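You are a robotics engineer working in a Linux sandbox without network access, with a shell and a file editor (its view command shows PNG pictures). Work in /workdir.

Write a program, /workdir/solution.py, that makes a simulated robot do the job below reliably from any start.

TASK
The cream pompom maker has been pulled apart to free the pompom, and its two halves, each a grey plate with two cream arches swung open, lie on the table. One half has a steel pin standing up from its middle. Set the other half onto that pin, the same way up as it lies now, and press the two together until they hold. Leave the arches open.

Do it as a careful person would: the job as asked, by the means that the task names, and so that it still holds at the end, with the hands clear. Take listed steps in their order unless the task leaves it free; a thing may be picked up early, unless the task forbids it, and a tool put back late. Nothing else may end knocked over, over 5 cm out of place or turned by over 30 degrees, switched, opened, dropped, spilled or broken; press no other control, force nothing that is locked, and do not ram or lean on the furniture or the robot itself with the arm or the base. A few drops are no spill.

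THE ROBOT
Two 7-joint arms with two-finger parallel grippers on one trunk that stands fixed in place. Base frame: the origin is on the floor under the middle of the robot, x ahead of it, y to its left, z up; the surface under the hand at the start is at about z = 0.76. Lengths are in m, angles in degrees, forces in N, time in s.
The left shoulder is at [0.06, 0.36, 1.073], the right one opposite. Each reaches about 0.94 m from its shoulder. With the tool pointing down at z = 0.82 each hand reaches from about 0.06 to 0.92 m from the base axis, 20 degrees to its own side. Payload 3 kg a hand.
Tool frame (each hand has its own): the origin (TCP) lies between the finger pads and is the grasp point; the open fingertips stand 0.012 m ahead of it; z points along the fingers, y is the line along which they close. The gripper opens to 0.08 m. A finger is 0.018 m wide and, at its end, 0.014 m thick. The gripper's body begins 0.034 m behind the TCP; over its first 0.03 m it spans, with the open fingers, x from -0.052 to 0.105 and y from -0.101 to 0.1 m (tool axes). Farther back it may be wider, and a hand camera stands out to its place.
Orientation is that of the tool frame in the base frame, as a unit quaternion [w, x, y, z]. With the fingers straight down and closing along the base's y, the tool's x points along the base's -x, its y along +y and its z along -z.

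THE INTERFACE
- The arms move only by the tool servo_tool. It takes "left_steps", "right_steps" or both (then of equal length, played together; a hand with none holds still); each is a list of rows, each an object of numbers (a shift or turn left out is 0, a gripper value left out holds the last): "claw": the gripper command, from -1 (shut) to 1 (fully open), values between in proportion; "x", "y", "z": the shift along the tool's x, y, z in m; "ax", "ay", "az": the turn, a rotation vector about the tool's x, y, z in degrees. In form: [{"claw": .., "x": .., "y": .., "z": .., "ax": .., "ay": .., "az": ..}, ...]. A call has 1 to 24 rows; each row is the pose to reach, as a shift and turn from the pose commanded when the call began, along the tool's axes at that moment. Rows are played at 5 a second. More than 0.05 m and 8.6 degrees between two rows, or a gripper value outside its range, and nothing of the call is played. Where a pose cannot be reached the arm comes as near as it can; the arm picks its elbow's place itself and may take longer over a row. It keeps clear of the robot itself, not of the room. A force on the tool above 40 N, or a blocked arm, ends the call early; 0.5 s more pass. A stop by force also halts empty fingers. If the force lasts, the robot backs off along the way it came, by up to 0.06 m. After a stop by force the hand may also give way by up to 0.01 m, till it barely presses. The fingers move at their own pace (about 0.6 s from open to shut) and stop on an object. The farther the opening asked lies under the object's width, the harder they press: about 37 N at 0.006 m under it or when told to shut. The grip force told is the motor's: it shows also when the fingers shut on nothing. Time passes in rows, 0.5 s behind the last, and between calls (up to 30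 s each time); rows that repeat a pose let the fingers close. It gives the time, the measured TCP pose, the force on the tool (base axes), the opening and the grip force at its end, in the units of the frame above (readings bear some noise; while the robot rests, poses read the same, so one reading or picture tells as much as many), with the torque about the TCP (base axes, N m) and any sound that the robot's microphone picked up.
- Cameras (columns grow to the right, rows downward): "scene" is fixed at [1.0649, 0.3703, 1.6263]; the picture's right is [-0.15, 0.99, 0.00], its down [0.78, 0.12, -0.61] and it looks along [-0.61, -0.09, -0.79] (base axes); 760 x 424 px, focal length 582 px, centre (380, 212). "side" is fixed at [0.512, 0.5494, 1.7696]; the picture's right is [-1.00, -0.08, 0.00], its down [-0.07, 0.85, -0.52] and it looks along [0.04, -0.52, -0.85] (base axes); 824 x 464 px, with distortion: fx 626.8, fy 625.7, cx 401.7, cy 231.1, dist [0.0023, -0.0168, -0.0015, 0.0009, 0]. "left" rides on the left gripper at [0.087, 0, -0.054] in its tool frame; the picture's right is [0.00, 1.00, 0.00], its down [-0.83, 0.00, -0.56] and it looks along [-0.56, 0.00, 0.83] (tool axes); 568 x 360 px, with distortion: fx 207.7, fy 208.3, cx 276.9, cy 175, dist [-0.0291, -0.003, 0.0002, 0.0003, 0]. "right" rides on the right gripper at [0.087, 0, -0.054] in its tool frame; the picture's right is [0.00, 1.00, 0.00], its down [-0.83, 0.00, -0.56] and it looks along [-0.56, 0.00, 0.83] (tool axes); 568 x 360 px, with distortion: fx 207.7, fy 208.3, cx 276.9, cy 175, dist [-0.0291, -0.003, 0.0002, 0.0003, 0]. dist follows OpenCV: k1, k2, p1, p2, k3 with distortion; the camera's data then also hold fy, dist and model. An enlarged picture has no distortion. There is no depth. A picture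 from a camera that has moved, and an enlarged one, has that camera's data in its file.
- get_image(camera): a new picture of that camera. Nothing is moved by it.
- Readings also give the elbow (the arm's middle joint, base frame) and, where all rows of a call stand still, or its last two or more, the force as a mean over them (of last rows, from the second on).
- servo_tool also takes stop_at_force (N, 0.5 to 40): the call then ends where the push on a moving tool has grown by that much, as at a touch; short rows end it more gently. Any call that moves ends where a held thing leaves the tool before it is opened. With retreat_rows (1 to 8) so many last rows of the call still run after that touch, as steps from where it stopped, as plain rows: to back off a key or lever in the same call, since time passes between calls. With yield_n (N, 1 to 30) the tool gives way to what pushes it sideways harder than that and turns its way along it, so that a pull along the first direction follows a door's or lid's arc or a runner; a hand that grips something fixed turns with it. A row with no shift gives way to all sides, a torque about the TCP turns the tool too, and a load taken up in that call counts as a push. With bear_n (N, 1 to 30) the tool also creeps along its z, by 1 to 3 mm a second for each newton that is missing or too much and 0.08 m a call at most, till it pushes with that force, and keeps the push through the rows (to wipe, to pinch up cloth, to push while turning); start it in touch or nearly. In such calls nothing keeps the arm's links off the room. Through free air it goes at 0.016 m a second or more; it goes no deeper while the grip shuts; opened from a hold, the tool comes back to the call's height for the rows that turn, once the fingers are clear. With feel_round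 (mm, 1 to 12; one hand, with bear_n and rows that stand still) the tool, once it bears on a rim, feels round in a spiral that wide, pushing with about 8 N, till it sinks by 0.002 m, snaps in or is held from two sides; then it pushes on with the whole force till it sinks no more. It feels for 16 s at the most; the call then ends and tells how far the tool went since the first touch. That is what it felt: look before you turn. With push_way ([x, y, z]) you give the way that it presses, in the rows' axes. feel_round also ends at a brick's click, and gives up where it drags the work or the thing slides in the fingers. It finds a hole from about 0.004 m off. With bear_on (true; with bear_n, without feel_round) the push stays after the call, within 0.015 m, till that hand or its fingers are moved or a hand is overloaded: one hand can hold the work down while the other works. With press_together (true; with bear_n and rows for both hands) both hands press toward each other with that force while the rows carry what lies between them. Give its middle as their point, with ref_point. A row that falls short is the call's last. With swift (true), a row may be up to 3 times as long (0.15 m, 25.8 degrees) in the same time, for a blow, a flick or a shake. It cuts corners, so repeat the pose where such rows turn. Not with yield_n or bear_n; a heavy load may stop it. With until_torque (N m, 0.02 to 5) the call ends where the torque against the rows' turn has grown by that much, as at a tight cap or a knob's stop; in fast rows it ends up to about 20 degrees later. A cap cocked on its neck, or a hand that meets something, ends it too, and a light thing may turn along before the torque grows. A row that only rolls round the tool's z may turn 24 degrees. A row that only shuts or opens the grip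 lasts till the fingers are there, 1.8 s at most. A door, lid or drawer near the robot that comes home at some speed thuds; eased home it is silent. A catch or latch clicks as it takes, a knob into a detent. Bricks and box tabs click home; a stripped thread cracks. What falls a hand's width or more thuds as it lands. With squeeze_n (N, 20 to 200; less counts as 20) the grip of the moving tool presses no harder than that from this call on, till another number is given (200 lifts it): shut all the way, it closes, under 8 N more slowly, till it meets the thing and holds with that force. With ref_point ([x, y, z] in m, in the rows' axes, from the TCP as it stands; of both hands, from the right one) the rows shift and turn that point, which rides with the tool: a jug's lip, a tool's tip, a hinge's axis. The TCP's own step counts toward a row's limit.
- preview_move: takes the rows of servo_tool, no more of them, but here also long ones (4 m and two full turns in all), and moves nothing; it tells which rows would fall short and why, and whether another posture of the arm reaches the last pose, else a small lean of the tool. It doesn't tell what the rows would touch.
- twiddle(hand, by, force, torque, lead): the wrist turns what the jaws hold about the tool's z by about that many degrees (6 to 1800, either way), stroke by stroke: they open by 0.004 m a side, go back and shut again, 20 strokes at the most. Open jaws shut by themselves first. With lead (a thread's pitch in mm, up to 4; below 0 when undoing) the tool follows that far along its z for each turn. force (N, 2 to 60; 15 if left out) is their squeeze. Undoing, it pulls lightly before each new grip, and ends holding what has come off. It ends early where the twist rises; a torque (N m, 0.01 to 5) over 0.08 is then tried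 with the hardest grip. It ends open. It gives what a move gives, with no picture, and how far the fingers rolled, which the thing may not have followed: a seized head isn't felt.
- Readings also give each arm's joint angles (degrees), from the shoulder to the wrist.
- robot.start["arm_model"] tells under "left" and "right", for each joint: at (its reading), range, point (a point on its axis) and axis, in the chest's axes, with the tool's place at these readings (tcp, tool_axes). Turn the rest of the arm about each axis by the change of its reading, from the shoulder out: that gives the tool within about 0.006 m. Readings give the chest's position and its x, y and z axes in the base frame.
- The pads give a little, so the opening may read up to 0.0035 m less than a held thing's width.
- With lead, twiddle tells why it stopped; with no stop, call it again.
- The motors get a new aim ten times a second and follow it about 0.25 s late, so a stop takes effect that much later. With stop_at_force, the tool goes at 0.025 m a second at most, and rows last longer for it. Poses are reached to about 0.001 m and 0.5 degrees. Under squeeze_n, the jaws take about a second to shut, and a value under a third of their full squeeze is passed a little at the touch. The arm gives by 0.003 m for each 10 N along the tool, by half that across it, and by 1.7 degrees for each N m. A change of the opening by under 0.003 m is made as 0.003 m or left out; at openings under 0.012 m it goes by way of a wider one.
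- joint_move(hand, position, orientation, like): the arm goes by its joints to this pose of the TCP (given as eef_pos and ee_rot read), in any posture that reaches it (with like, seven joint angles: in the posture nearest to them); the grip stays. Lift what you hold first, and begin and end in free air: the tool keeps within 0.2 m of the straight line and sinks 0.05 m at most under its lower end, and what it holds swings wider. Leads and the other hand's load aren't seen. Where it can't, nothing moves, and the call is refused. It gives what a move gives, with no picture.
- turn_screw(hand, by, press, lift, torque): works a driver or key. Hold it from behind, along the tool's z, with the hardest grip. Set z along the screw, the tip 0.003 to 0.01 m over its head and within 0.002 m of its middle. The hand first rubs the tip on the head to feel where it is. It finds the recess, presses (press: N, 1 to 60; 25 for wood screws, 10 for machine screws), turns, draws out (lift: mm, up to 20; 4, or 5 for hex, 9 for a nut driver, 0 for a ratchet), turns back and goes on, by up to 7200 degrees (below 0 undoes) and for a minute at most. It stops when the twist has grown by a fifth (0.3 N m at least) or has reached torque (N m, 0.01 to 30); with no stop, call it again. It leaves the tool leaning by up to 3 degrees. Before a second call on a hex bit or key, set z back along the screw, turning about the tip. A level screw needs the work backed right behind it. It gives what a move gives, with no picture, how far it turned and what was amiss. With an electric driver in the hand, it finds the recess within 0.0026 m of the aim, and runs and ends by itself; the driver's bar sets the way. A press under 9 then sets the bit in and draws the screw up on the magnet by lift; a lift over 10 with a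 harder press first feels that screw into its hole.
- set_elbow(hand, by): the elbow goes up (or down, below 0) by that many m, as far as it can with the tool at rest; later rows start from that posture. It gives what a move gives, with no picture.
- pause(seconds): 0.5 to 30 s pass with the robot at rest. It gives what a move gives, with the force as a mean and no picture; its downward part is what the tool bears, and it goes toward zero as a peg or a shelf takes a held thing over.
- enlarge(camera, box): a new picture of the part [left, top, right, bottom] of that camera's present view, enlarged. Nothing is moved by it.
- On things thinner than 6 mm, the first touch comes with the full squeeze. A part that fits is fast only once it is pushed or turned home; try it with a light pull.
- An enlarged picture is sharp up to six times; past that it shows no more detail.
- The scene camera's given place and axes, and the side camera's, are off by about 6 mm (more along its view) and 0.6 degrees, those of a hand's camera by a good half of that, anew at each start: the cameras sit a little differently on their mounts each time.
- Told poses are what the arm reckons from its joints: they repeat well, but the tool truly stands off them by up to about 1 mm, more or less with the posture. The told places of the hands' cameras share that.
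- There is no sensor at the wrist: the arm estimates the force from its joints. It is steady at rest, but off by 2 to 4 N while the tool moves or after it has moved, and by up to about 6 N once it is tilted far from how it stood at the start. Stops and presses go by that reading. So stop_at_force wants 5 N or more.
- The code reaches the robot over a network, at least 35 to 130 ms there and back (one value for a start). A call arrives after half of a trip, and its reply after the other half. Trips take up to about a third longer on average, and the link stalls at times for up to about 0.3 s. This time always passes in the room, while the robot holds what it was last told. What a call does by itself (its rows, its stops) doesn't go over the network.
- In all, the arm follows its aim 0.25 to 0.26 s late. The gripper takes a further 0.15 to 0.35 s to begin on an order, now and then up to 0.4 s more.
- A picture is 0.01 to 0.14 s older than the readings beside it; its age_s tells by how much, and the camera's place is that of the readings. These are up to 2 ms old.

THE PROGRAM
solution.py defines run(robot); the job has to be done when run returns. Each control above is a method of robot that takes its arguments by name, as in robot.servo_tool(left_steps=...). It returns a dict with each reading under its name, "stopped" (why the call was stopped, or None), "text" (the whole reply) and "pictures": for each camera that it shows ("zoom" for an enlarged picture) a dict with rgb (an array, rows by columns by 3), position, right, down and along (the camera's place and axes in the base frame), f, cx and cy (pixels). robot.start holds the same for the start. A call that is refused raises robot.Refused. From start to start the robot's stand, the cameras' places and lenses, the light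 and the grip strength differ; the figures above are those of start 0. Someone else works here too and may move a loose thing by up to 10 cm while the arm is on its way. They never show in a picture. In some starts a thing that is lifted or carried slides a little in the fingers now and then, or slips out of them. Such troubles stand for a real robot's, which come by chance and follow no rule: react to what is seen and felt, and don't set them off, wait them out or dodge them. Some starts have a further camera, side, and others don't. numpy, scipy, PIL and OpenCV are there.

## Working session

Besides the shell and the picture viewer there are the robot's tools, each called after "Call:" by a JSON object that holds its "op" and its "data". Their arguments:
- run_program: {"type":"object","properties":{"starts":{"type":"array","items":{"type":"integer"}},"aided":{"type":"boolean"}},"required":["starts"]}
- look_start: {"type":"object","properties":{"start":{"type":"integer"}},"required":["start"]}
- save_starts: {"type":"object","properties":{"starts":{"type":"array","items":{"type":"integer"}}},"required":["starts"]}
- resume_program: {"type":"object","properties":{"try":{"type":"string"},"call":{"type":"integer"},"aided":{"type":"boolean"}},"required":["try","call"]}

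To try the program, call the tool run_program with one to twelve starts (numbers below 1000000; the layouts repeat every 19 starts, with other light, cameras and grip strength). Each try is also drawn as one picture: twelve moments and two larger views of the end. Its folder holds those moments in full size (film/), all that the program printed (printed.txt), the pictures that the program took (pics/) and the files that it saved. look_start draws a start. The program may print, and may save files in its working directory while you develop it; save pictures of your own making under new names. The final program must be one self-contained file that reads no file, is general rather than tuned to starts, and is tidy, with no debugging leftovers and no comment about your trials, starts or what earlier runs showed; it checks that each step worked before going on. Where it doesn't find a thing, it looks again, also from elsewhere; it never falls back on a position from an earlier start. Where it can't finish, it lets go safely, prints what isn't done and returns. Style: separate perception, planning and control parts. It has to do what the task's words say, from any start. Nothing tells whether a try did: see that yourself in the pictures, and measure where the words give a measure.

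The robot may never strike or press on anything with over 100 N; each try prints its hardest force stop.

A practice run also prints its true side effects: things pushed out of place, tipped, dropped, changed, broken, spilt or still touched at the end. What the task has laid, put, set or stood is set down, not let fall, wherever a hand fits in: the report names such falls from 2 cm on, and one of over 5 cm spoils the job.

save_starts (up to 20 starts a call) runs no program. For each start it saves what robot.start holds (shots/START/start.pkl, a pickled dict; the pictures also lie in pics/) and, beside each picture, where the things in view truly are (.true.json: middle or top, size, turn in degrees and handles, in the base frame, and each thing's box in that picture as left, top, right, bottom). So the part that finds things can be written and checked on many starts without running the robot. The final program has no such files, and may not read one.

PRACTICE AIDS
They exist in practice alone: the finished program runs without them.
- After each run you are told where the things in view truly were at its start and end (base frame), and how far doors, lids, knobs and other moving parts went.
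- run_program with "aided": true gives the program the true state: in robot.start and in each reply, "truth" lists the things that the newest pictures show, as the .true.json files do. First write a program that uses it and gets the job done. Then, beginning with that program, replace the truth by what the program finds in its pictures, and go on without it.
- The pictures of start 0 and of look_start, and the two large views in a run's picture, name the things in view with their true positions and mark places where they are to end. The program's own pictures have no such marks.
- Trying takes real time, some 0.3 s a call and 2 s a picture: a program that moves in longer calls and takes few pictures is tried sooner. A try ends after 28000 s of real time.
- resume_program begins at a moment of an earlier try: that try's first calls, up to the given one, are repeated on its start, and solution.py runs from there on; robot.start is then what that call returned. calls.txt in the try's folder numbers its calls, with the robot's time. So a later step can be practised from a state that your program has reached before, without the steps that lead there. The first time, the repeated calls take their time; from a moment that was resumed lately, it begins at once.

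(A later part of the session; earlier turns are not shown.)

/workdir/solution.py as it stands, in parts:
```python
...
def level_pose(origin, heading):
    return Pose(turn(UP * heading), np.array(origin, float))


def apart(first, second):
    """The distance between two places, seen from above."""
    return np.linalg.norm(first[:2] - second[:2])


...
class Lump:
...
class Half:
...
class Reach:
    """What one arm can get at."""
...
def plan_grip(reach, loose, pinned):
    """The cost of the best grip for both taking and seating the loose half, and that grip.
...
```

```bash
cd /workdir && cat src/dbg.py build.py faults.txt; ls; ls tries 2>/dev/null | tail -20
```

```text
# debugging helpers
import pickle
np.set_printoptions(precision=1, suppress=True, linewidth=220)
_count = [0]
def debug_view(view, *halves):
    _count[0] += 1
    im = view.rgb[..., ::-1].copy()
    im[view.usable < 0.5] = (im[view.usable < 0.5] * 0.8 + (40, 0, 0)).astype(np.uint8)
    for half in halves:
        if half:
            for p in view.project(half.pose.place(OUTLINE[half.kind][0])):
                cv2.circle(im, tuple(int(v) for v in np.round(p * 16)), 12, (0, 0, 255) if half.kind == LOOSE else (0, 255, 0), -1, cv2.LINE_AA, 4)
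    cv2.putText(im, f"{_count[0]} " + " ".join(f"{h.quality:.2f}" if h else "none" for h in halves), (4, 16), 0, 0.5, (0, 255, 255))
    cv2.imwrite(f"dbg{_count[0]:02d}.png", im)
    state = {k: (v if not isinstance(v, Pose) else (v.axes, v.origin)) for k, v in view.__dict__.items() if k != "tones"}
    pickle.dump((state, [h and (h.kind, h.pose.axes, h.pose.origin, h.quality) for h in halves]), open(f"dbg{_count[0]:02d}.pkl", "wb"))
    log("view", _count[0], [h and (h.kind[:5], round(float(h.quality), 2)) for h in halves])
def debug_move(hand, reply):
    extra = [l for l in reply["text"].split("\n") if not l.startswith(("left_", "right_", "chest", "clock"))]
    log(f"t={reply['clock']}", hand.side[0], "pos", hand.pose.origin / MM, "err", (hand.pose.origin - hand.aim.origin) / MM, turn_of(hand.pose.axes @ hand.aim.axes.T), "F", hand.force, "open", hand.opening, reply[hand.side + "_gripper_force"], reply["stopped"] or "", extra or "")
def log(*a):
    with open("log.txt", "a") as f:
        print(*a, file=f)
def debug_hook(job):
    hand = job.hand; robot = hand.robot
    key = tuple(np.round(robot.start["left_eef_pos"], 3))
    fault = FAULTS.get(key)
    log("FAULT", fault)
    if not fault: return
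    kind = fault[0]
    def let_fall():
        robot.servo_tool(**{hand.side + "_steps": [{"claw": 0.6}] * 4})
        robot.servo_tool(**{hand.side + "_steps": [{"claw": -1.0}] * 4})
    def once(obj, name, fn):
        orig = getattr(obj, name)
        def wrapped(*a, **k):
            setattr(obj, name, orig)
            return fn(orig, *a, **k)
        setattr(obj, name, wrapped)
    if kind == "drop":
        def carry(orig, place, heading):
            h = carrying_height(hand.load.origin, place, job.loose.lumps + job.pinned.lumps)
            hand.rise(h - hand.load.origin[2])
            hand.move(hand._path(level_pose((*place[:2], h), heading) @ hand.grip.inverse(), [fault[1]])[0], 0.08)
            let_fall()
            return orig(place, heading)
        once(job, "carry", carry)
    if kind == "weak":
        once(hand, "press", lambda orig: hand._play([hand.aim.shifted(-UP * 6 * MM)] * 4))
    if kind in ("miss", "dropnear", "dropon"):
        def set_on_pin(orig):
            def feel(o, target, *a):
                if kind == "miss":
                    d = np.array([*fault[1:], 0]) * MM
                    hand.move(hand.aim.shifted(d)); return o(target.shifted(d))
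                if kind == "dropon":
                    o(target)
                else:
                    hand.move(hand.aim.shifted(np.array(fault[1:]) * MM))
                let_fall()
                return o(hand.aim)
            once(hand, "feel", feel)
            return orig()
        once(job, "set_on_pin", set_on_pin)
    if kind == "loose":
        def take(orig):
            old = job.loose.pose
            orig()
            new = level_pose(old.origin + np.array([*fault[1:3], 0]) * MM, old.heading + fault[3])
            job.carry(new.origin, new.heading); hand.feel(hand.aim_for(new)); job.let_go()
            job.loose.pose = old
            log("MOVED")
            return orig()
        once(job, "take", take)
    if kind == "pin":
        def take(orig):
            p = job.pinned.pose
            yaw = min((p.heading + 90, p.heading - 90), key=lambda y: abs(wrap(y - hand.reach.bearing(p.origin) + 130)))
            tool = Pose(tool_axes(yaw, 20), p.origin + UP * 0.021)
            hand.travel(tool.shifted(UP * 0.07)); hand.open(0.025); hand.feel(tool); hand.shut()
            hand.move(hand.aim.shifted(np.array([*fault[1:3], 0]) * MM).turned(UP * fault[3]), 0.03)
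            hand.open(0.025); hand.rise(0.07)
            log("MOVED")
            return orig()
        once(job, "take", take)
import re,sys
final=len(sys.argv)>1
s=open('src/p1.py').read()+open('src/p2.py').read()
if final:
    s=''.join(l for l in s.splitlines(True) if not l.rstrip().endswith('#DBG'))
else:
    s=re.sub(r'(?m)^(\s*)print\((.*)\)  #DBG',r'\1log(\2)',s)
    s=re.sub(r'(?m)^(\s*)print\((.*)\)$',r'\1print(\2); log(\2)',s)
    s+=open('src/dbg.py').read()
    import pickle,numpy as np
    F=eval(open('faults.txt').read())
    s+='FAULTS='+repr({tuple(float(v) for v in np.round(pickle.load(open(f'shots/{k}/start.pkl','rb'))['left_eef_pos'],3)):f for k,f in F.items()})+'\n'
open('solution.py','w').write(s)
compile(s,'solution.py','exec')
{0:('weak',),1:('miss',2.5,0),2:('drop',0.3),3:('drop',0.65),4:('drop',1.0),5:('dropon',),6:('dropnear',3,2,4),8:('loose',50,-80,20)}
build.py
dev
faults.txt
pics
runs
shots
solution.py
src
start0
summ.py
view
```

```bash
cd /workdir && ls runs | tail -20; cut -c1-200 runs/017_start6/log.txt | tail -75; ls shots
```

```text
015_start18
015_start7
015_start8
015_start9
016_start11
016_start19
016_start20
016_start21
016_start22
016_start23
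016_start24
016_start25
017_start0
017_start1
017_start2
017_start3
017_start4
017_start5
017_start6
017_start8
pair [-0.3 -0.2 41.6] off 0.3 slant [-0.4 -0. ] twist 0.2 grip [-1.2  0.4  1.8] low [722.2 164.4 762.8]
t=67.5 l pos [725.2 165.7 810.3] err [ 0.7  0.4 -0. ] [-0.   0.1  0.1] F [-1.2  0.4 -0.8] open 0.0449 48.2  ["left joints allow a turn about the tool's z of: [280.0, -80.0]"]
t=72.8 l pos [725.1 165.6 810.3] err [ 0.6  0.3 -0. ] [-0.   0.1  0.1] F [-1.3  0.4 -0.7] open 0.0 37.9  ["left joints allow a turn about the tool's z of: [280.0, -80.0]"]
Setback: the half has slipped out of the fingers.
t=74.8 l pos [725.1 165.6 810.3] err [ 0.6  0.3 -0. ] [-0.   0.1  0.1] F [-1.2  0.4 -0.7] open 0.0622 0.1  ["left joints allow a turn about the tool's z of: [280.0, -80.0]"]
t=77.0 l pos [724.4 165.6 885.4] err [-0.1  0.3  0.1] [-0.   0.1  0.1] F [-1.9 -0.2  1.8] open 0.0622 0.1  ["left joints allow a turn about the tool's z of: [290.0, -80.0]"]
view 14 [('half ', 0.54)]
view 15 [('loose', 0.92)]
t=86.0 l pos [724.2 165.1 885.6] err [0.4 0.6 0.3] [-0.2 -0.1  0.4] F [-0.7  1.8 -0.2] open 0.0622 0.0  ["left joints allow a turn about the tool's z of: [200.0, -150.0]"]
t=90.3 l pos [723.6 163.9 884.9] err [ 0.5  0.1 -0.4] [-0.   0.1  0.1] F [-0.7 -0.6  0.3] open 0.0622 0.1  ["left joints allow a turn about the tool's z of: [140.0, -240.0]"]
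t=94.7 l pos [722.7 163.3 885.2] err [ 0.3  0.2 -0.1] [-0.2  0.1 -0. ] F [ 0.7 -0.1  0.9] open 0.0622 0.1  ["left joints allow a turn about the tool's z of: [70.0, -340.0]"]
t=95.9 l pos [722.6 163.3 852.3] err [ 0.2  0.2 -0.1] [-0.2  0.   0.1] F [0.7 0.3 1.4] open 0.0622 0.1  ["left joints allow a turn about the tool's z of: [70.0, -340.0]"]
view 16 [('half ', 0.6)]
noted half with the pin [722.  163.3 763.3] 1.2 1.0 0.6 [(array([712.6,  97.3, 788. ]), 28)]
t=97.8 l pos [727.2 196.6 866.2] err [0.3 0.5 0.3] [-0.1 -0.1  0.1] F [ 0.2 -0.2  0.7] open 0.0622 0.0  ["left joints allow a turn about the tool's z of: [70.0, -340.0]"]
view 17 [('loose', 0.96)]
noted loose half [726.5 196.6 776.4] 0.4 0.9 0.96 [(array([706.1,  96.8, 788. ]), 32)]
plan 3.0245554428413315 [ 0.3  0.3 -0.9] -134.65103512101658
t=101.8 l pos [726.  196.2 853. ] err [-0.   0.  -0.1] [-0.1  0.1  0.1] F [-0.8 -0.9  1.6] open 0.0622 0.0  ["left joints allow a turn about the tool's z of: [130.0, -260.0]"]
t=103.2 l pos [726.  196.3 853. ] err [-0.   0.1 -0.1] [-0.1  0.1  0.1] F [-0.8 -0.9  1.6] open 0.0622 0.0  ["left joints allow a turn about the tool's z of: [130.0, -260.0]"]
view 18 [('loose', 0.95)]
t=106.2 l pos [725.8 196.2 801.9] err [ 0.1 -0.2 -0.3] [-0.   0.1 -0.1] F [0.  0.2 1.1] open 0.0622 0.1  ["left joints allow a turn about the tool's z of: [130.0, -260.0]"]
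view 19 [('loose', 0.91)]
t=108.1 l pos [726.3 196.6 785.8] err [0. 0. 0.] [0. 0. 0.] F [ 0.3 -1.2  0.7] open 0.0622 0.0 stopped in row 5 (left hand): the force on the tool changed by as much as was asked; the commanded pose n
Setback: the fingers touched something on their way down.
t=109.5 l pos [726.3 196.4 786.6] err [ 0.  -0.2  0.8] [0. 0. 0.] F [ 0.8 -1.1  0.2] open 0.0622 0.1  ["left joints allow a turn about the tool's z of: [130.0, -260.0]"]
t=111.6 l pos [725.9 196.5 861.4] err [-0.4 -0.1  0.6] [0. 0. 0.] F [0.7 0.  1. ] open 0.0622 0.0  ["left joints allow a turn about the tool's z of: [120.0, -260.0]"]
view 20 [('loose', 0.93)]
t=115.8 l pos [725.8 196.9 867.1] err [-0.6  0.2  1.2] [ 0.   0.2 -0. ] F [ 0.4 -1.   1.2] open 0.0622 0.0  ["left joints allow a turn about the tool's z of: [70.0, -340.0]"]
view 21 [('loose', 0.96)]
noted loose half [726.5 196.5 776.1] 0.3 0.9 0.96 [(array([705.9,  97.4, 788. ]), 34)]
plan 3.1396431810401926 [ 0.3  0.3 -0.9] -134.65963531856158
t=119.9 l pos [725.9 196.  853.4] err [-0.1 -0.   0.6] [-0.3  0.3  0.1] F [1.  0.4 1.4] open 0.0622 0.1  ["left joints allow a turn about the tool's z of: [130.0, -260.0]"]
t=121.2 l pos [725.9 196.  853.4] err [-0.1 -0.   0.6] [-0.3  0.3  0.1] F [1.  0.4 1.5] open 0.0622 0.1  ["left joints allow a turn about the tool's z of: [130.0, -260.0]"]
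view 22 [('loose', 0.95)]
t=124.3 l pos [724.6 196.3 803.7] err [-0.9 -0.1  1.3] [ 0.2  0.1 -0. ] F [-0.1 -0.3  2.1] open 0.0622 0.0  ["left joints allow a turn about the tool's z of: [130.0, -260.0]"]
view 23 [('loose', 0.91)]
t=126.3 l pos [725.5 196.2 778.9] err [-0.4  0.1  1.5] [ 0.   0.1 -0.1] F [-0.1  0.9  0.9] open 0.0622 0.0  ["left joints allow a turn about the tool's z of: [130.0, -260.0]"]
view 24 [('loose', 0.88)]
t=128.7 l pos [725.4 196.2 778.2] err [-0.5  0.1  0.8] [ 0.   0.1 -0.1] F [-0.7  1.3  0.2] open 0.0451 48.4  ["left joints allow a turn about the tool's z of: [130.0, -260.0]"]
seat 0.0011104390880086138 1.201783581948194
t=130.9 l pos [725.5 195.4 853. ] err [-0.4 -0.7  0.7] [ 0.   0.1 -0.1] F [ 1.7  1.4 -1.2] open 0.0451 48.4  ["left joints allow a turn about the tool's z of: [120.0, -260.0]"]
t=132.2 l pos [720.9 162.8 853.8] err [-0.3 -0.2  0.7] [-0.1  0.1 -0.1] F [-0.4 -0.1 -0.2] open 0.0451 48.5  ["left joints allow a turn about the tool's z of: [130.0, -260.0]"]
view 25 [('loose', 1.0), ('half ', 0.81)]
pair [-1.2  0.3 88.1] off 1.31 slant [0.2 0.6] twist 0.2 grip [-0.2 -0.2  2.5] low [722.5 163.2 763.3]
t=134.3 l pos [722.4 162.4 814.5] err [ 0.  -0.3  0.5] [-0.1  0.5 -0.1] F [-0.8 -0.4  2.9] open 0.0451 48.2  ["left joints allow a turn about the tool's z of: [130.0, -260.0]"]
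view 26 [('loose', 1.0), ('half ', 0.91)]
pair [-0.1 -0.2 48.8] off 0.26 slant [ 0.2 -0.1] twist 0.2 grip [-0.3 -0.4  2.6] low [722.7 163.4 763.2]
t=135.5 l pos [722.2 162.8 808.1] err [-0.3 -0.1  1.4] [-0.  0.  0.] F [0.2 0.1 2.1] open 0.0451 48.2  ["left joints allow a turn about the tool's z of: [130.0, -260.0]"]
view 27 [('loose', 1.0), ('half ', 0.92)]
pair [-0.4  0.  42.1] off 0.32 slant [-0.2 -0.3] twist 0.3 grip [-0.7 -0.3  2.7] low [722.6 163.3 763.2]
t=136.9 l pos [722.8 163.2 798.5] err [-0.1  0.3  1. ] [-0.1  0.3  0.1] F [ 0.1 -1.1  0.5] open 0.0451 48.9  ["left joints allow a turn about the tool's z of: [130.0, -260.0]"]
view 28 [('loose', 1.0), ('half ', 0.93)]
pair [ 0.  -0.2 32.6] off 0.17 slant [0.1 0. ] twist -0.1 grip [-0.4 -0.5  2.7] low [722.9 164.2 763.2]
t=138.5 l pos [722.9 162.5 795.8] err [ 0.  -0.4  3.3] [-0.3  0.1  0.1] F [-0.8 -0.9  6.2] open 0.0451 49.1  ["left joints allow a turn about the tool's z of: [130.0, -260.0]"]
t=139.8 l pos [723.  162.4 795.8] err [ 0.2 -1.2  5.3] [-0.3 -0.   0. ] F [-1.9 -0.5 10.8] open 0.0451 48.6  ["left joints allow a turn about the tool's z of: [130.0, -260.0]"]
t=141.2 l pos [723.2 162.7 795.7] err [ 0.6 -1.7  7.2] [-0.5  0.   0. ] F [-1.8 -1.8 11.9] open 0.0451 48.3  ["left joints allow a turn about the tool's z of: [130.0, -260.0]"]
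t=142.6 l pos [723.3 162.7 795.7] err [ 1.1 -2.2  9.2] [-0.4 -0.1  0. ] F [-1.6 -0.6 15.7] open 0.0451 48.1  ["left joints allow a turn about the tool's z of: [130.0, -260.0]"]
t=144.0 l pos [723.2 162.7 795.6] err [ 1.5 -2.7 11.1] [-0.5 -0.1 -0. ] F [-0.6 -0.9 18.7] open 0.0451 47.9  ["left joints allow a turn about the tool's z of: [130.0, -260.0]"]
t=145.3 l pos [723.5 163.1 795.8] err [ 2.2 -2.8 13.3] [-0.6 -0.2 -0. ] F [-0.9 -1.6 22.1] open 0.0451 48.1  ["left joints allow a turn about the tool's z of: [130.0, -260.0]"]
t=146.7 l pos [723.5 163.  795.6] err [ 2.9 -3.  15.1] [-0.4 -0.3 -0. ] F [-0.8 -1.2 25.1] open 0.0451 48.8  ["left joints allow a turn about the tool's z of: [130.0, -260.0]"]
t=148.1 l pos [723.  162.8 794.7] err [ 3.1 -3.4 16.2] [-0.5 -0.4 -0. ] F [ 1.3 -1.  26.9] open 0.0451 48.5  ["left joints allow a turn about the tool's z of: [130.0, -260.0]", 'heard: snap']
t=149.4 l pos [722.6 163.2 795.4] err [-0.2  0.2  0.8] [-0.1  0.4  0.1] F [-0.4  0.1  1.3] open 0.0451 48.5  ["left joints allow a turn about the tool's z of: [130.0, -260.0]"]
view 29 [('loose', 1.0), ('half ', 0.93)]
pair [ 0.4 -0.4 29.7] off 0.53 slant [0.4 0.2] twist 0.5 grip [-0.  -0.1  2.6] low [722.8 164.4 763.2]
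t=150.8 l pos [723.1 163.  801.3] err [ 0.3 -0.   0.7] [-0.1  0.4  0.1] F [ 0.3  1.9 -0.4] open 0.0451 49.0  ["left joints allow a turn about the tool's z of: [130.0, -260.0]"]
view 30 [('loose', 1.0), ('half ', 0.96)]
view 31 [('loose', 1.0), ('half ', 0.83)]
pull [0.6 2.2]
t=152.3 l pos [722.2 163.7 795.4] err [-0.3  0.   0.8] [-0.1  0.4  0.2] F [-0.6  0.6  1.3] open 0.0451 48.8  ["left joints allow a turn about the tool's z of: [130.0, -260.0]"]
t=154.1 l pos [722.3 163.8 795.3] err [-0.2  0.1  0.7] [-0.1  0.4  0.2] F [-0.5  0.6  1.5] open 0.058 0.2  ["left joints allow a turn about the tool's z of: [130.0, -260.0]"]
t=156.3 l pos [722.4 163.3 870. ] err [-0.1 -0.4  0.4] [-0.1  0.4  0.2] F [-0.2  1.   0.3] open 0.058 0.0  ["left joints allow a turn about the tool's z of: [130.0, -260.0]"]
view 32 [('loose', 0.96)]
t=158.1 l pos [722.5 163.8 910.7] err [0.  0.1 1.1] [-0.1  0.4  0.2] F [0.  1.3 0.9] open 0.058 0.0  ["left joints allow a turn about the tool's z of: [120.0, -260.0]"]
Done: the halves are pressed together and hold.
0
1
10
11
12
13
14
15
16
17
18
19
2
20
21
22
23
24
25
26
27
28
29
3
30
31
32
33
34
35
36
37
38
39
4
40
41
42
43
44
45
46
47
48
49
5
50
51
52
53
54
55
56
57
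58
6
7
8
9
```

```bash
cd /workdir && cut -c1-220 runs/017_start8/log.txt | sed -n 18,60p
```

```text
view 6 [('half ', 0.96)]
noted half with the pin [822.2 116.1 762.9] 1.0 0.1 0.96 [(array([806.2,  50.3, 788. ]), 34)]
t=36.7 l pos [701.1 -84.1 863. ] err [ 0.1 -0.   0.6] [ 0.   0.1 -0. ] F [-0.1 -0.9  0.2] open 0.0799 0.1  ["left joints allow a turn about the tool's z of: [60.0, -330.0]"]
view 7 [('loose', 0.96)]
noted loose half [700.8 -88.  775.8] 90.2 1.1 0.96 [(array([810.4,  54.9, 788. ]), 35)]
plan 0.35623012287362044 [ 0.2 -0.2 -1. ] -224.83442102143468
t=38.6 l pos [700.4 -86.8 853.3] err [-0.1  0.8  0.8] [-0.1  0.3  0. ] F [-0.1 -0.9  0. ] open 0.0799 0.0  ["left joints allow a turn about the tool's z of: [40.0, -330.0]"]
t=40.5 l pos [700.3 -86.8 853.3] err [-0.2  0.8  0.8] [-0.2  0.1  0. ] F [-0.1 -0.8  0. ] open 0.0619 0.1  ["left joints allow a turn about the tool's z of: [40.0, -330.0]"]
view 8 [('loose', 0.96)]
t=43.5 l pos [701.2 -87.3 802.9] err [0.6 0.  0.4] [ 0.1  0.2 -0.1] F [-0.7 -1.8  0.1] open 0.0619 0.0  ["left joints allow a turn about the tool's z of: [40.0, -330.0]"]
view 9 [('loose', 0.94)]
t=45.6 l pos [701.  -86.9 777.6] err [0.  0.6 0.1] [-0.2  0.1  0. ] F [ 0.1  0.2 -0.3] open 0.0619 0.0  ["left joints allow a turn about the tool's z of: [40.0, -330.0]"]
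view 10 [('loose', 0.9)]
t=48.2 l pos [701.1 -86.9 777.8] err [0.1 0.6 0.3] [-0.2  0.1  0. ] F [ 0.1  0.2 -0.3] open 0.0462 36.7  ["left joints allow a turn about the tool's z of: [40.0, -330.0]"]
t=50.4 l pos [701.4 -87.2 853.9] err [ 0.4  0.3 -0.2] [-0.2  0.1  0. ] F [ 0.2 -0.6 -1.5] open 0.0462 35.9  ["left joints allow a turn about the tool's z of: [40.0, -330.0]"]
t=52.2 l pos [ 744.5 -158.   854.2] err [-5.8  9.2 -0.2] [ 0.1 -0.1 -1.9] F [-1.  -0.6 -0.6] open 0.0462 35.3  ['left hand out of reach, approached as far as the arm can: row 5 (row 5: the arm is stretched; short by 0.00
Setback: the left arm did not get where it was sent.
seat 0.19334899516126447 -179.0019072946047
t=56.7 l pos [822.5 115.7 852.9] err [ 1.2 -0.2 -0.2] [-0.1  0.2 -0.4] F [-0.1 -1.7 -0.8] open 0.0462 35.9  ["left joints allow a turn about the tool's z of: [110.0, -240.0]"]
view 11 [('loose', 1.0), ('half ', 0.83)]
pair [ 1.2  2.  88.4] off 2.91 slant [-0.1 -2.4] twist -1.8 grip [ 1.7 -0.8  2.2] low [822.3 115.8 762.9]
t=58.8 l pos [820.6 113.  813.6] err [ 0.5 -0.9 -0.3] [ 0.1 -0.   0. ] F [1.2 0.  0.3] open 0.0462 35.7  ["left joints allow a turn about the tool's z of: [110.0, -240.0]"]
view 12 [('loose', 1.0), ('half ', 0.92)]
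pair [-0.7 -0.8 49.3] off 0.99 slant [-0.2 -0.1] twist -1.4 grip [ 2.1 -1.   2. ] low [822.4 116.3 762.9]
t=60.1 l pos [821.2 114.6 805.6] err [ 0.5 -0.2 -0.5] [-0.1  0.2  0.1] F [-0.7 -0.1  0. ] open 0.0462 36.0  ["left joints allow a turn about the tool's z of: [110.0, -240.0]"]
view 13 [('loose', 1.0), ('half ', 0.9)]
pair [-0.   0.5 40.8] off 0.42 slant [0.2 0.2] twist -1.2 grip [ 1.6 -0.7  2.4] low [822.2 116.1 762.8]
t=61.6 l pos [821.6 114.1 797.7] err [ 0.8 -0.2 -0.4] [-0.3  0.5 -0. ] F [-0.4 -0.7  0.3] open 0.0462 35.6  ["left joints allow a turn about the tool's z of: [110.0, -240.0]"]
view 14 [('loose', 1.0), ('half ', 0.88)]
pair [ 0.1  0.3 33.5] off 0.24 slant [0.3 0.2] twist -1.6 grip [ 2.  -1.1  1.9] low [822.4 116.3 762.8]
t=63.3 l pos [822.1 113.1 795. ] err [ 1.3 -1.2  1.9] [-0.4 -0.1 -0. ] F [-0.4 -0.5  3.9] open 0.0462 35.8  ["left joints allow a turn about the tool's z of: [110.0, -240.0]"]
t=64.8 l pos [821.9 114.  795.1] err [ 1.6 -1.3  4. ] [-0.3 -0.2 -0.1] F [-1.3 -1.6  5.6] open 0.0462 35.4  ["left joints allow a turn about the tool's z of: [110.0, -240.0]"]
t=66.2 l pos [822.  114.2 795. ] err [ 2.  -1.2  5.9] [-0.3 -0.3 -0.1] F [-0.7 -2.3  8.3] open 0.0462 36.0  ["left joints allow a turn about the tool's z of: [110.0, -240.0]"]
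t=67.6 l pos [821.8 114.2 794.9] err [ 2.2 -1.1  7.8] [-0.4 -0.4 -0.1] F [-0.4 -1.4 11.1] open 0.0462 35.9  ["left joints allow a turn about the tool's z of: [110.0, -240.0]"]
t=69.0 l pos [822.  114.  794.9] err [ 2.6 -1.2  9.8] [-0.4 -0.5 -0. ] F [-0.8 -1.1 13.8] open 0.0462 35.6  ["left joints allow a turn about the tool's z of: [110.0, -240.0]"]
t=70.4 l pos [822.4 113.8 794.8] err [ 3.4 -1.5 11.7] [-0.3 -0.6 -0.1] F [-3.   0.  17.1] open 0.0462 36.3  ["left joints allow a turn about the tool's z of: [110.0, -240.0]"]
t=71.8 l pos [822.3 113.3 794.8] err [ 4.1 -2.3 13.7] [-0.2 -0.8 -0.2] F [-0.5 -0.5 19.1] open 0.0462 36.0  ["left joints allow a turn about the tool's z of: [110.0, -240.0]"]
t=73.2 l pos [821.9 113.6 794. ] err [ 4.4 -2.8 14.9] [-0.3 -0.8 -0.2] F [ 1.8 -0.9 20.5] open 0.0462 35.3  ["left joints allow a turn about the tool's z of: [110.0, -240.0]", 'heard: snap']
t=74.7 l pos [821.5 113.3 794.2] err [ 0.9 -0.7 -0.2] [-0.1  0.1 -0.2] F [-0.4 -0.5  0.2] open 0.0462 35.8  ["left joints allow a turn about the tool's z of: [110.0, -240.0]"]
view 15 [('loose', 1.0), ('half ', 0.88)]
pair [-0.  -0.3 29.5] off 0.33 slant [-0.1  0.1] twist -2.0 grip [ 1.6 -0.9  2.3] low [822.4 115.7 762.8]
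t=76.2 l pos [821.4 113.5 800. ] err [ 0.8 -0.5 -0.4] [-0.2  0.3 -0.2] F [-0.4 -0.8 -0.9] open 0.0462 35.5  ["left joints allow a turn about the tool's z of: [110.0, -240.0]"]
view 16 [('loose', 1.0), ('half ', 0.89)]
```

```bash
cd /workdir && cat > dev/feas.py <<'EOF'
import sys; sys.path.insert(0,'/workdir')
import importlib.util, numpy as np
spec=importlib.util.spec_from_file_location('sol','/workdir/solution.py'); S=importlib.util.module_from_spec(spec); sys.modules['sol']=S; spec.loader.exec_module(S)
rng=np.random.default_rng(0)
for off in [(0,0),(0.05,-0.05),(0.1,-0.05)]:
  for who in ('loose','pin'):
    res=[]
    for k in range(40):
        a=rng.uniform(0,2*np.pi); r=rng.uniform(0.05,0.1); d=r*np.array([np.cos(a),np.sin(a)])
        L=np.array([0.6,-0.04])+off; P=np.array([0.722,0.164])+off; hl,hp=90,1
        if who=='loose': L=L+d; hl+=rng.uniform(-30,30)
        else: P=P+d; hp+=rng.uniform(-30,30)
        lump=[S.Lump(np.array([0.709+off[0],0.098+off[1],0.788]),0.033)]
        if S.apart(L,lump[0].centre)<0.06 or S.apart(P,lump[0].centre)<0.06: continue
        lo=S.Half(S.LOOSE,S.level_pose((*L,0.7755),hl),1,lump); pi=S.Half(S.PINNED,S.level_pose((*P,0.763),hp),1,lump)
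        res.append([S.plan_grip(S.Reach(s),lo,pi)[0] for s in ('left','right')])
    res=np.array(res)
    print(off,who,len(res),'left inf',np.isinf(res[:,0]).sum(),'both inf',np.isinf(res).all(axis=1).sum(),'left>3',(res[:,0]>3).sum(),'min>3',(res.min(axis=1)>3).sum())
EOF
time python3 dev/feas.py
```

```text
(0, 0) loose 40 left inf 0 both inf 0 left>3 0 min>3 0
(0, 0) pin 28 left inf 0 both inf 0 left>3 0 min>3 0
(0.05, -0.05) loose 40 left inf 0 both inf 0 left>3 0 min>3 0
(0.05, -0.05) pin 29 left inf 0 both inf 0 left>3 1 min>3 1
(0.1, -0.05) loose 40 left inf 0 both inf 0 left>3 4 min>3 4
(0.1, -0.05) pin 34 left inf 1 both inf 1 left>3 6 min>3 6
real	0m14.770s
user	0m14.784s
sys	0m0.088s
```

```bash
cd /workdir && echo "{0:('loose',-60,-70,25),1:('loose',60,-30,15),2:('loose',-90,30,-20),3:('pin',-40,70,15),4:('pin',60,50,-20),5:('pin',8,10,5),6:('miss',5,0),7:('miss',-3,5),8:('drop',0.5),9:('drop',0.8),10:('drop',0.9),11:('miss',0,-9)}" > faults.txt && python3 build.py && echo ok
```

```text
ok
```

Call:
{"op": "run_program", "data": {"starts": [0,1,2,3,4,5,6,7,8,9,10,11]}}

```text
start 0: the program ran to its end; ended at 146 s after 92 calls; force stops 0; side effects: none; picture: runs/018_start0/film.png
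truly, at the start (base frame, m): cream first upper arch middle [0.605, -0.123, 0.765], turned to 172.0 degrees (shut 0.0, open 180.0); pompom maker half middle [0.6, -0.04, 0.768], turned -90.0 degrees; cream second upper arch middle [0.597, 0.043, 0.765], turned to 168.0 degrees (shut 0.0, open 180.0); orange first upper arch middle [0.599, 0.604, 0.781], turned to 0.0 degrees (shut 0.0, open 180.0); comb middle [0.575, 0.78, 0.762], turned -82.0 degrees; orange first lower arch middle [0.599, 0.604, 0.772], turned to 0.0 degrees (shut 0.0, open 180.0); pompom maker half middle [0.615, 0.605, 0.785], turned -98.0 degrees; pompom hanging loop middle [0.725, 0.049, 0.765]; pompom maker middle [0.615, 0.605, 0.768], turned -98.0 degrees; pompom middle [0.709, 0.098, 0.786]; orange second upper arch middle [0.631, 0.606, 0.781], turned to -0.0 degrees (shut 0.0, open 180.0); loose yarn middle [0.707, -0.321, 0.773]; orange second lower arch middle [0.631, 0.606, 0.772], turned to -0.0 degrees (shut 0.0, open 180.0); cream second lower arch middle [0.639, 0.16, 0.772], turned to 168.0 degrees (shut 0.0, open 180.0); pompom maker half middle [0.6, 0.46, 0.785], turned -78.0 degrees; red first upper arch middle [0.594, 0.455, 0.782], turned to 0.0 degrees (shut 0.0, open 180.0)
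truly, at the end (base frame, m): pompom maker half middle [0.722, 0.165, 0.785], turned -6.0 degrees; pompom middle [0.709, 0.098, 0.786]; pompom maker middle [0.722, 0.165, 0.768], turned 0.0 degrees; cream second upper arch middle [0.639, 0.171, 0.781], turned to 168.3 degrees (shut 0.0, open 180.0); cream first upper arch middle [0.805, 0.161, 0.781], turned to 172.0 degrees (shut 0.0, open 180.0); cream second lower arch middle [0.639, 0.162, 0.772], turned to 168.0 degrees (shut 0.0, open 180.0); cream first lower arch middle [0.805, 0.171, 0.772], turned to 172.0 degrees (shut 0.0, open 180.0); long pompom tie middle [0.759, 0.094, 0.765]; short pompom tie middle [0.755, 0.094, 0.763]; pompom hanging loop middle [0.725, 0.049, 0.765]; pompom tie middle [0.718, 0.405, 0.764]; cereal bowl middle [0.97, 0.09, 0.794], turned -90.0 degrees; index card middle [0.575, -0.455, 0.761], turned -87.0 degrees; pompom middle [0.746, 0.452, 0.78]; ink pad middle [0.615, -0.6, 0.768], turned -90.0 degrees; pompom maker half middle [0.6, 0.46, 0.785], turned -78.0 degrees
truly, parts that move: cream first upper arch turns from 0 (shut) to 180 (open) degrees: 172 at the start, 172 to 172 on the way, 172 at the end; cream second upper arch turns from 0 (shut) to 180 (open) degrees: 168 at the start, 168 to 168.3 on the way, 168.3 at the end; orange first upper arch turns from 0 (shut) to 180 (open) degrees: 0 at the start, 0 to 0 on the way, 0 at the end; orange first lower arch turns from 0 (shut) to 180 (open) degrees: 0 at the start, 0 to 0 on the way, 0 at the end; orange second upper arch turns from 0 (shut) to 180 (open) degrees: -0 at the start, -0 to -0 on the way, -0 at the end; orange second lower arch turns from 0 (shut) to 180 (open) degrees: -0 at the start, -0 to -0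 on the way, -0 at the end; cream second lower arch turns from 0 (shut) to 180 (open) degrees: 168 at the start, 168 to 168 on the way, 168 at the end; red first upper arch turns from 0 (shut) to 180 (open) degrees: 0 at the start, 0 to 0 on the way, 0 at the end
Setback: the loose half has been moved.
Done: the halves are pressed together and hold.

start 1: the program ran to its end; ended at 132 s after 91 calls; force stops 0; side effects: none; picture: runs/018_start1/film.png
truly, at the start (base frame, m): cream second lower arch middle [0.689, 0.11, 0.772], turned to 168.0 degrees (shut 0.0, open 180.0); loose yarn middle [0.757, -0.371, 0.773]; cream first upper arch middle [0.655, -0.173, 0.765], turned to 172.0 degrees (shut 0.0, open 180.0); cream second upper arch middle [0.647, -0.007, 0.765], turned to 168.0 degrees (shut 0.0, open 180.0); red first upper arch middle [0.644, 0.405, 0.782], turned to 0.0 degrees (shut 0.0, open 180.0); pompom maker half middle [0.65, 0.41, 0.785], turned -78.0 degrees; red first lower arch middle [0.644, 0.405, 0.771], turned to 0.0 degrees (shut 0.0, open 180.0); red second upper arch middle [0.656, 0.415, 0.782], turned to -0.0 degrees (shut 0.0, open 180.0); pompom maker middle [0.65, 0.41, 0.768], turned -78.0 degrees; red second lower arch middle [0.656, 0.415, 0.771], turned to -0.0 degrees (shut 0.0, open 180.0); pompom middle [0.759, 0.048, 0.786]; pompom maker half middle [0.65, -0.09, 0.768], turned -90.0 degrees; index card middle [0.625, -0.505, 0.761], turned -87.0 degrees; pompom maker middle [0.772, 0.114, 0.768], turned 1.0 degrees; rubber stamp middle [0.73, -0.545, 0.798], turned -84.0 degrees; yarn winder spindle middle [0.825, -0.535, 0.83], turned to 0.0 degrees (shut 0.0, open 360.0)
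truly, at the end (base frame, m): pompom maker half middle [0.772, 0.116, 0.785], turned 1.0 degrees; pompom middle [0.759, 0.048, 0.786]; pompom maker middle [0.772, 0.116, 0.768], turned 1.0 degrees; cream second upper arch middle [0.689, 0.112, 0.781], turned to 168.0 degrees (shut 0.0, open 180.0); cream first upper arch middle [0.855, 0.122, 0.781], turned to 172.2 degrees (shut 0.0, open 180.0); cream second lower arch middle [0.689, 0.112, 0.772], turned to 168.0 degrees (shut 0.0, open 180.0); cream first lower arch middle [0.855, 0.122, 0.772], turned to 172.0 degrees (shut 0.0, open 180.0); long pompom tie middle [0.809, 0.044, 0.765]; short pompom tie middle [0.805, 0.044, 0.763]; yarn snippet middle [0.808, 0.198, 0.761], turned -98.0 degrees; pompom hanging loop middle [0.775, -0.001, 0.765]; pompom tie middle [0.768, 0.355, 0.764]; cereal bowl middle [1.02, 0.04, 0.794], turned -90.0 degrees; pompom middle [0.796, 0.402, 0.78]; index card middle [0.625, -0.505, 0.761], turned -87.0 degrees; pompom maker half middle [0.65, 0.41, 0.785], turned -78.0 degrees
truly, parts that move: cream second lower arch turns from 0 (shut) to 180 (open) degrees: 168 at the start, 168 to 168 on the way, 168 at the end; cream first upper arch turns from 0 (shut) to 180 (open) degrees: 172 at the start, 172 to 172.2 on the way, 172.2 at the end; cream second upper arch turns from 0 (shut) to 180 (open) degrees: 168 at the start, 168 to 168 on the way, 168 at the end; red first upper arch turns from 0 (shut) to 180 (open) degrees: 0 at the start, 0 to 0 on the way, 0 at the end; red first lower arch turns from 0 (shut) to 180 (open) degrees: 0 at the start, 0 to 0 on the way, 0 at the end; red second upper arch turns from 0 (shut) to 180 (open) degrees: -0 at the start, -0 to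 -0 on the way, -0 at the end; red second lower arch turns from 0 (shut) to 180 (open) degrees: -0 at the start, -0 to -0 on the way, -0 at the end; yarn winder spindle turns from 0 (shut) to 360 (open) degrees: 0 at the start, 0 to 0 on the way, 0 at the end
Setback: the loose half has been moved.
Done: the halves are pressed together and hold.

start 2: the program ran to its end; ended at 139 s after 92 calls; force stops 0; side effects: none; picture: runs/018_start2/film.png
truly, at the start (base frame, m): cream first upper arch middle [0.705, -0.173, 0.765], turned to 172.0 degrees (shut 0.0, open 180.0); pompom maker half middle [0.7, -0.09, 0.768], turned -90.0 degrees; pompom maker half middle [0.7, 0.41, 0.785], turned -78.0 degrees; red first upper arch middle [0.694, 0.405, 0.782], turned to 0.0 degrees (shut 0.0, open 180.0); red first lower arch middle [0.694, 0.405, 0.771], turned to 0.0 degrees (shut 0.0, open 180.0); index card middle [0.675, -0.505, 0.761], turned -87.0 degrees; red second upper arch middle [0.706, 0.415, 0.782], turned to -0.0 degrees (shut 0.0, open 180.0); loose yarn middle [0.807, -0.371, 0.773]; cream second upper arch middle [0.697, -0.007, 0.765], turned to 168.0 degrees (shut 0.0, open 180.0); red second lower arch middle [0.706, 0.415, 0.771], turned to -0.0 degrees (shut 0.0, open 180.0); pompom maker middle [0.7, 0.41, 0.768], turned -78.0 degrees; cream second lower arch middle [0.739, 0.11, 0.772], turned to 168.0 degrees (shut 0.0, open 180.0); yarn snippet middle [0.77, 0.35, 0.761], turned 4.0 degrees; rubber stamp middle [0.78, -0.545, 0.798], turned -84.0 degrees; orange first upper arch middle [0.699, 0.554, 0.781], turned to 0.0 degrees (shut 0.0, open 180.0); pompom tie middle [0.819, 0.355, 0.764]
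truly, at the end (base frame, m): cream pompom maker pin middle [0.821, 0.114, 0.781], turned to 0.2 degrees (shut 0.0, open 360.0); pompom maker half middle [0.821, 0.114, 0.785], turned -179.0 degrees; pompom middle [0.809, 0.048, 0.786]; pompom maker middle [0.821, 0.114, 0.768], turned 1.0 degrees; cream first upper arch middle [0.738, 0.108, 0.781], turned to 171.8 degrees (shut 0.0, open 180.0); cream second upper arch middle [0.904, 0.118, 0.781], turned to 168.0 degrees (shut 0.0, open 180.0); cream second lower arch middle [0.738, 0.11, 0.772], turned to 168.0 degrees (shut 0.0, open 180.0); cream first lower arch middle [0.904, 0.121, 0.772], turned to 172.0 degrees (shut 0.0, open 180.0); long pompom tie middle [0.859, 0.044, 0.765]; short pompom tie middle [0.855, 0.044, 0.763]; pompom hanging loop middle [0.825, -0.001, 0.765]; pompom tie middle [0.819, 0.355, 0.764]; yarn snippet middle [0.77, 0.35, 0.761], turned 4.0 degrees; cereal bowl middle [1.07, 0.04, 0.794], turned -90.0 degrees; pompom middle [0.846, 0.402, 0.78]; pompom maker half middle [0.7, 0.41, 0.785], turned -78.0 degrees
truly, parts that move: cream first upper arch turns from 0 (shut) to 180 (open) degrees: 172 at the start, 171.8 to 172 on the way, 171.8 at the end; red first upper arch turns from 0 (shut) to 180 (open) degrees: 0 at the start, 0 to 0 on the way, 0 at the end; red first lower arch turns from 0 (shut) to 180 (open) degrees: 0 at the start, 0 to 0 on the way, 0 at the end; red second upper arch turns from 0 (shut) to 180 (open) degrees: -0 at the start, -0 to -0 on the way, -0 at the end; cream second upper arch turns from 0 (shut) to 180 (open) degrees: 168 at the start, 168 to 168 on the way, 168 at the end; red second lower arch turns from 0 (shut) to 180 (open) degrees: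 -0 at the start, -0 to -0 on the way, -0 at the end; cream second lower arch turns from 0 (shut) to 180 (open) degrees: 168 at the start, 168 to 168 on the way, 168 at the end; orange first upper arch turns from 0 (shut) to 180 (open) degrees: 0 at the start, 0 to 0 on the way, 0 at the end
Setback: the loose half has been moved.
Done: the halves are pressed together and hold.

start 3: the program ran to its end; ended at 127 s after 75 calls; force stops 0; side effects: none; picture: runs/018_start3/film.png
truly, at the start (base frame, m): cream second lower arch middle [0.639, 0.16, 0.772], turned to 168.0 degrees (shut 0.0, open 180.0); cream first upper arch middle [0.605, -0.123, 0.765], turned to 172.0 degrees (shut 0.0, open 180.0); pompom maker half middle [0.6, -0.04, 0.768], turned -90.0 degrees; pompom maker middle [0.722, 0.164, 0.768], turned 1.0 degrees; pompom middle [0.709, 0.098, 0.786]; yarn snippet middle [0.67, 0.4, 0.761], turned 4.0 degrees; pompom maker half middle [0.6, 0.46, 0.785], turned -78.0 degrees; red first upper arch middle [0.594, 0.455, 0.782], turned to 0.0 degrees (shut 0.0, open 180.0); red first lower arch middle [0.594, 0.455, 0.771], turned to 0.0 degrees (shut 0.0, open 180.0); red second upper arch middle [0.606, 0.465, 0.782], turned to -0.0 degrees (shut 0.0, open 180.0); cream second upper arch middle [0.597, 0.043, 0.765], turned to 168.0 degrees (shut 0.0, open 180.0); pompom tie middle [0.719, 0.405, 0.764]; red second lower arch middle [0.606, 0.465, 0.771], turned to -0.0 degrees (shut 0.0, open 180.0); pompom maker middle [0.6, 0.46, 0.768], turned -78.0 degrees; loose yarn middle [0.707, -0.321, 0.773]; cream first lower arch middle [0.805, 0.171, 0.772], turned to 172.0 degrees (shut 0.0, open 180.0)
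truly, at the end (base frame, m): pompom maker half middle [0.681, 0.235, 0.785], turned -167.0 degrees; pompom maker middle [0.681, 0.235, 0.768], turned 16.0 degrees; cream second upper arch middle [0.762, 0.256, 0.781], turned to 167.8 degrees (shut 0.0, open 180.0); cream first upper arch middle [0.602, 0.211, 0.781], turned to 172.1 degrees (shut 0.0, open 180.0); cream first lower arch middle [0.76, 0.262, 0.772], turned to 172.0 degrees (shut 0.0, open 180.0); cream second lower arch middle [0.602, 0.21, 0.772], turned to 168.0 degrees (shut 0.0, open 180.0); pompom middle [0.705, 0.115, 0.788]; pompom hanging loop middle [0.746, 0.085, 0.789]; long pompom tie middle [0.755, 0.102, 0.764]; short pompom tie middle [0.751, 0.1, 0.763]; yarn snippet middle [0.67, 0.4, 0.761], turned 4.0 degrees; pompom tie middle [0.719, 0.405, 0.764]; pompom middle [0.746, 0.452, 0.78]; pompom maker half middle [0.6, 0.46, 0.785], turned -78.0 degrees; red first upper arch middle [0.594, 0.455, 0.782], turned to 0.0 degrees (shut 0.0, open 180.0); red second upper arch middle [0.606, 0.465, 0.782], turned to -0.0 degrees (shut 0.0, open 180.0)
truly, parts that move: cream second lower arch turns from 0 (shut) to 180 (open) degrees: 168 at the start, 168 to 168 on the way, 168 at the end; cream first upper arch turns from 0 (shut) to 180 (open) degrees: 172 at the start, 171.8 to 172.1 on the way, 172.1 at the end; red first upper arch turns from 0 (shut) to 180 (open) degrees: 0 at the start, 0 to 0 on the way, 0 at the end; red first lower arch turns from 0 (shut) to 180 (open) degrees: 0 at the start, 0 to 0 on the way, 0 at the end; red second upper arch turns from 0 (shut) to 180 (open) degrees: -0 at the start, -0 to -0 on the way, -0 at the end; cream second upper arch turns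 from 0 (shut) to 180 (open) degrees: 168 at the start, 167.8 to 168 on the way, 167.8 at the end; red second lower arch turns from 0 (shut) to 180 (open) degrees: -0 at the start, -0 to -0 on the way, -0 at the end; cream first lower arch turns from 0 (shut) to 180 (open) degrees: 172 at the start, 172 to 172 on the way, 172 at the end
Done: the halves are pressed together and hold.

start 4: the program ran to its end; ended at 113 s after 73 calls; force stops 0; side effects: none; picture: runs/018_start4/film.png
truly, at the start (base frame, m): cream second lower arch middle [0.689, 0.11, 0.772], turned to 168.0 degrees (shut 0.0, open 180.0); pompom maker half middle [0.65, 0.41, 0.785], turned -78.0 degrees; red first upper arch middle [0.644, 0.405, 0.782], turned to 0.0 degrees (shut 0.0, open 180.0); red first lower arch middle [0.644, 0.405, 0.771], turned to 0.0 degrees (shut 0.0, open 180.0); red second upper arch middle [0.656, 0.415, 0.782], turned to -0.0 degrees (shut 0.0, open 180.0); pompom maker middle [0.772, 0.114, 0.768], turned 1.0 degrees; red second lower arch middle [0.656, 0.415, 0.771], turned to -0.0 degrees (shut 0.0, open 180.0); pompom middle [0.759, 0.048, 0.786]; pompom maker middle [0.65, 0.41, 0.768], turned -78.0 degrees; pompom tie middle [0.769, 0.355, 0.764]; cream first upper arch middle [0.655, -0.173, 0.765], turned to 172.0 degrees (shut 0.0, open 180.0); pompom maker half middle [0.65, -0.09, 0.768], turned -90.0 degrees; cream second upper arch middle [0.647, -0.007, 0.765], turned to 168.0 degrees (shut 0.0, open 180.0); pompom middle [0.796, 0.402, 0.78]; cream first lower arch middle [0.855, 0.121, 0.772], turned to 172.0 degrees (shut 0.0, open 180.0); short pompom tie middle [0.805, 0.044, 0.763]
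truly, at the end (base frame, m): pompom maker half middle [0.83, 0.165, 0.785], turned -19.0 degrees; pompom maker middle [0.83, 0.165, 0.768], turned -20.0 degrees; cream second upper arch middle [0.75, 0.19, 0.781], turned to 168.0 degrees (shut 0.0, open 180.0); yarn snippet middle [0.808, 0.198, 0.761], turned -98.0 degrees; cream first upper arch middle [0.91, 0.142, 0.781], turned to 172.0 degrees (shut 0.0, open 180.0); cream second lower arch middle [0.751, 0.19, 0.772], turned to 168.0 degrees (shut 0.0, open 180.0); cream first lower arch middle [0.91, 0.142, 0.772], turned to 172.0 degrees (shut 0.0, open 180.0); pompom middle [0.768, 0.061, 0.788]; long pompom tie middle [0.813, 0.044, 0.762]; short pompom tie middle [0.806, 0.044, 0.762]; pompom hanging loop middle [0.795, 0.022, 0.773]; pompom tie middle [0.769, 0.355, 0.764]; cereal bowl middle [1.02, 0.04, 0.794], turned -90.0 degrees; yarn snippet middle [0.72, 0.35, 0.761], turned 4.0 degrees; pompom middle [0.796, 0.402, 0.78]; pompom middle [0.909, 0.411, 0.792]
truly, parts that move: cream second lower arch turns from 0 (shut) to 180 (open) degrees: 168 at the start, 168 to 168 on the way, 168 at the end; red first upper arch turns from 0 (shut) to 180 (open) degrees: 0 at the start, 0 to 0 on the way, 0 at the end; red first lower arch turns from 0 (shut) to 180 (open) degrees: 0 at the start, 0 to 0 on the way, 0 at the end; red second upper arch turns from 0 (shut) to 180 (open) degrees: -0 at the start, -0 to -0 on the way, -0 at the end; red second lower arch turns from 0 (shut) to 180 (open) degrees: -0 at the start, -0 to -0 on the way, -0 at the end; cream first upper arch turns from 0 (shut) to 180 (open) degrees: 172 at the start, 172 to 172 on the way, 172 at the end; cream second upper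 arch turns from 0 (shut) to 180 (open) degrees: 168 at the start, 168 to 168 on the way, 168 at the end; cream first lower arch turns from 0 (shut) to 180 (open) degrees: 172 at the start, 172 to 172 on the way, 172 at the end
Done: the halves are pressed together and hold.

start 5: the program ran to its end; ended at 128 s after 86 calls; force stops 0; side effects: none; picture: runs/018_start5/film.png
truly, at the start (base frame, m): cream first upper arch middle [0.705, -0.173, 0.765], turned to 172.0 degrees (shut 0.0, open 180.0); pompom maker half middle [0.7, -0.09, 0.768], turned -90.0 degrees; cream second upper arch middle [0.697, -0.007, 0.765], turned to 168.0 degrees (shut 0.0, open 180.0); red first upper arch middle [0.694, 0.405, 0.782], turned to 0.0 degrees (shut 0.0, open 180.0); pompom maker half middle [0.7, 0.41, 0.785], turned -78.0 degrees; red first lower arch middle [0.694, 0.405, 0.771], turned to 0.0 degrees (shut 0.0, open 180.0); cream second lower arch middle [0.739, 0.11, 0.772], turned to 168.0 degrees (shut 0.0, open 180.0); red second upper arch middle [0.706, 0.415, 0.782], turned to -0.0 degrees (shut 0.0, open 180.0); pompom maker middle [0.7, 0.41, 0.768], turned -78.0 degrees; red second lower arch middle [0.706, 0.415, 0.771], turned to -0.0 degrees (shut 0.0, open 180.0); loose yarn middle [0.807, -0.371, 0.773]; pompom maker middle [0.822, 0.114, 0.768], turned 1.0 degrees; pompom tie middle [0.819, 0.355, 0.764]; pompom middle [0.809, 0.048, 0.786]; pompom hanging loop middle [0.825, -0.001, 0.765]; index card middle [0.675, -0.505, 0.761], turned -87.0 degrees
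truly, at the end (base frame, m): pompom maker half middle [0.822, 0.115, 0.785], turned -3.0 degrees; pompom middle [0.809, 0.048, 0.786]; pompom maker middle [0.822, 0.115, 0.768], turned -2.0 degrees; cream first upper arch middle [0.905, 0.116, 0.781], turned to 171.7 degrees (shut 0.0, open 180.0); cream second upper arch middle [0.739, 0.117, 0.781], turned to 167.8 degrees (shut 0.0, open 180.0); cream first lower arch middle [0.905, 0.118, 0.772], turned to 172.0 degrees (shut 0.0, open 180.0); cream second lower arch middle [0.739, 0.115, 0.772], turned to 168.0 degrees (shut 0.0, open 180.0); long pompom tie middle [0.859, 0.044, 0.765]; short pompom tie middle [0.855, 0.044, 0.763]; yarn snippet middle [0.858, 0.198, 0.761], turned -98.0 degrees; pompom hanging loop middle [0.825, -0.001, 0.765]; pompom tie middle [0.819, 0.355, 0.764]; cereal bowl middle [1.07, 0.04, 0.794], turned -90.0 degrees; pompom middle [0.846, 0.402, 0.78]; pompom maker half middle [0.7, 0.41, 0.785], turned -78.0 degrees; red first upper arch middle [0.694, 0.405, 0.782], turned to 0.0 degrees (shut 0.0, open 180.0)
truly, parts that move: cream first upper arch turns from 0 (shut) to 180 (open) degrees: 172 at the start, 171.7 to 172 on the way, 171.7 at the end; cream second upper arch turns from 0 (shut) to 180 (open) degrees: 168 at the start, 167.8 to 168 on the way, 167.8 at the end; red first upper arch turns from 0 (shut) to 180 (open) degrees: 0 at the start, 0 to 0 on the way, 0 at the end; red first lower arch turns from 0 (shut) to 180 (open) degrees: 0 at the start, 0 to 0 on the way, 0 at the end; cream second lower arch turns from 0 (shut) to 180 (open) degrees: 168 at the start, 168 to 168 on the way, 168 at the end; red second upper arch turns from 0 (shut) to 180 (open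) degrees: -0 at the start, -0 to -0 on the way, -0 at the end; red second lower arch turns from 0 (shut) to 180 (open) degrees: -0 at the start, -0 to -0 on the way, -0 at the end; orange first upper arch turns from 0 (shut) to 180 (open) degrees: 0 at the start, 0 to 0 on the way, 0 at the end
Setback: the left arm did not get where it was sent.
Setback: the left arm did not get where it was sent.
Setback: the left arm did not get where it was sent.
Done: the halves are pressed together and hold.

start 6: the program ran to its end; ended at 98 s after 68 calls; force stops 0; side effects: none; picture: runs/018_start6/film.png
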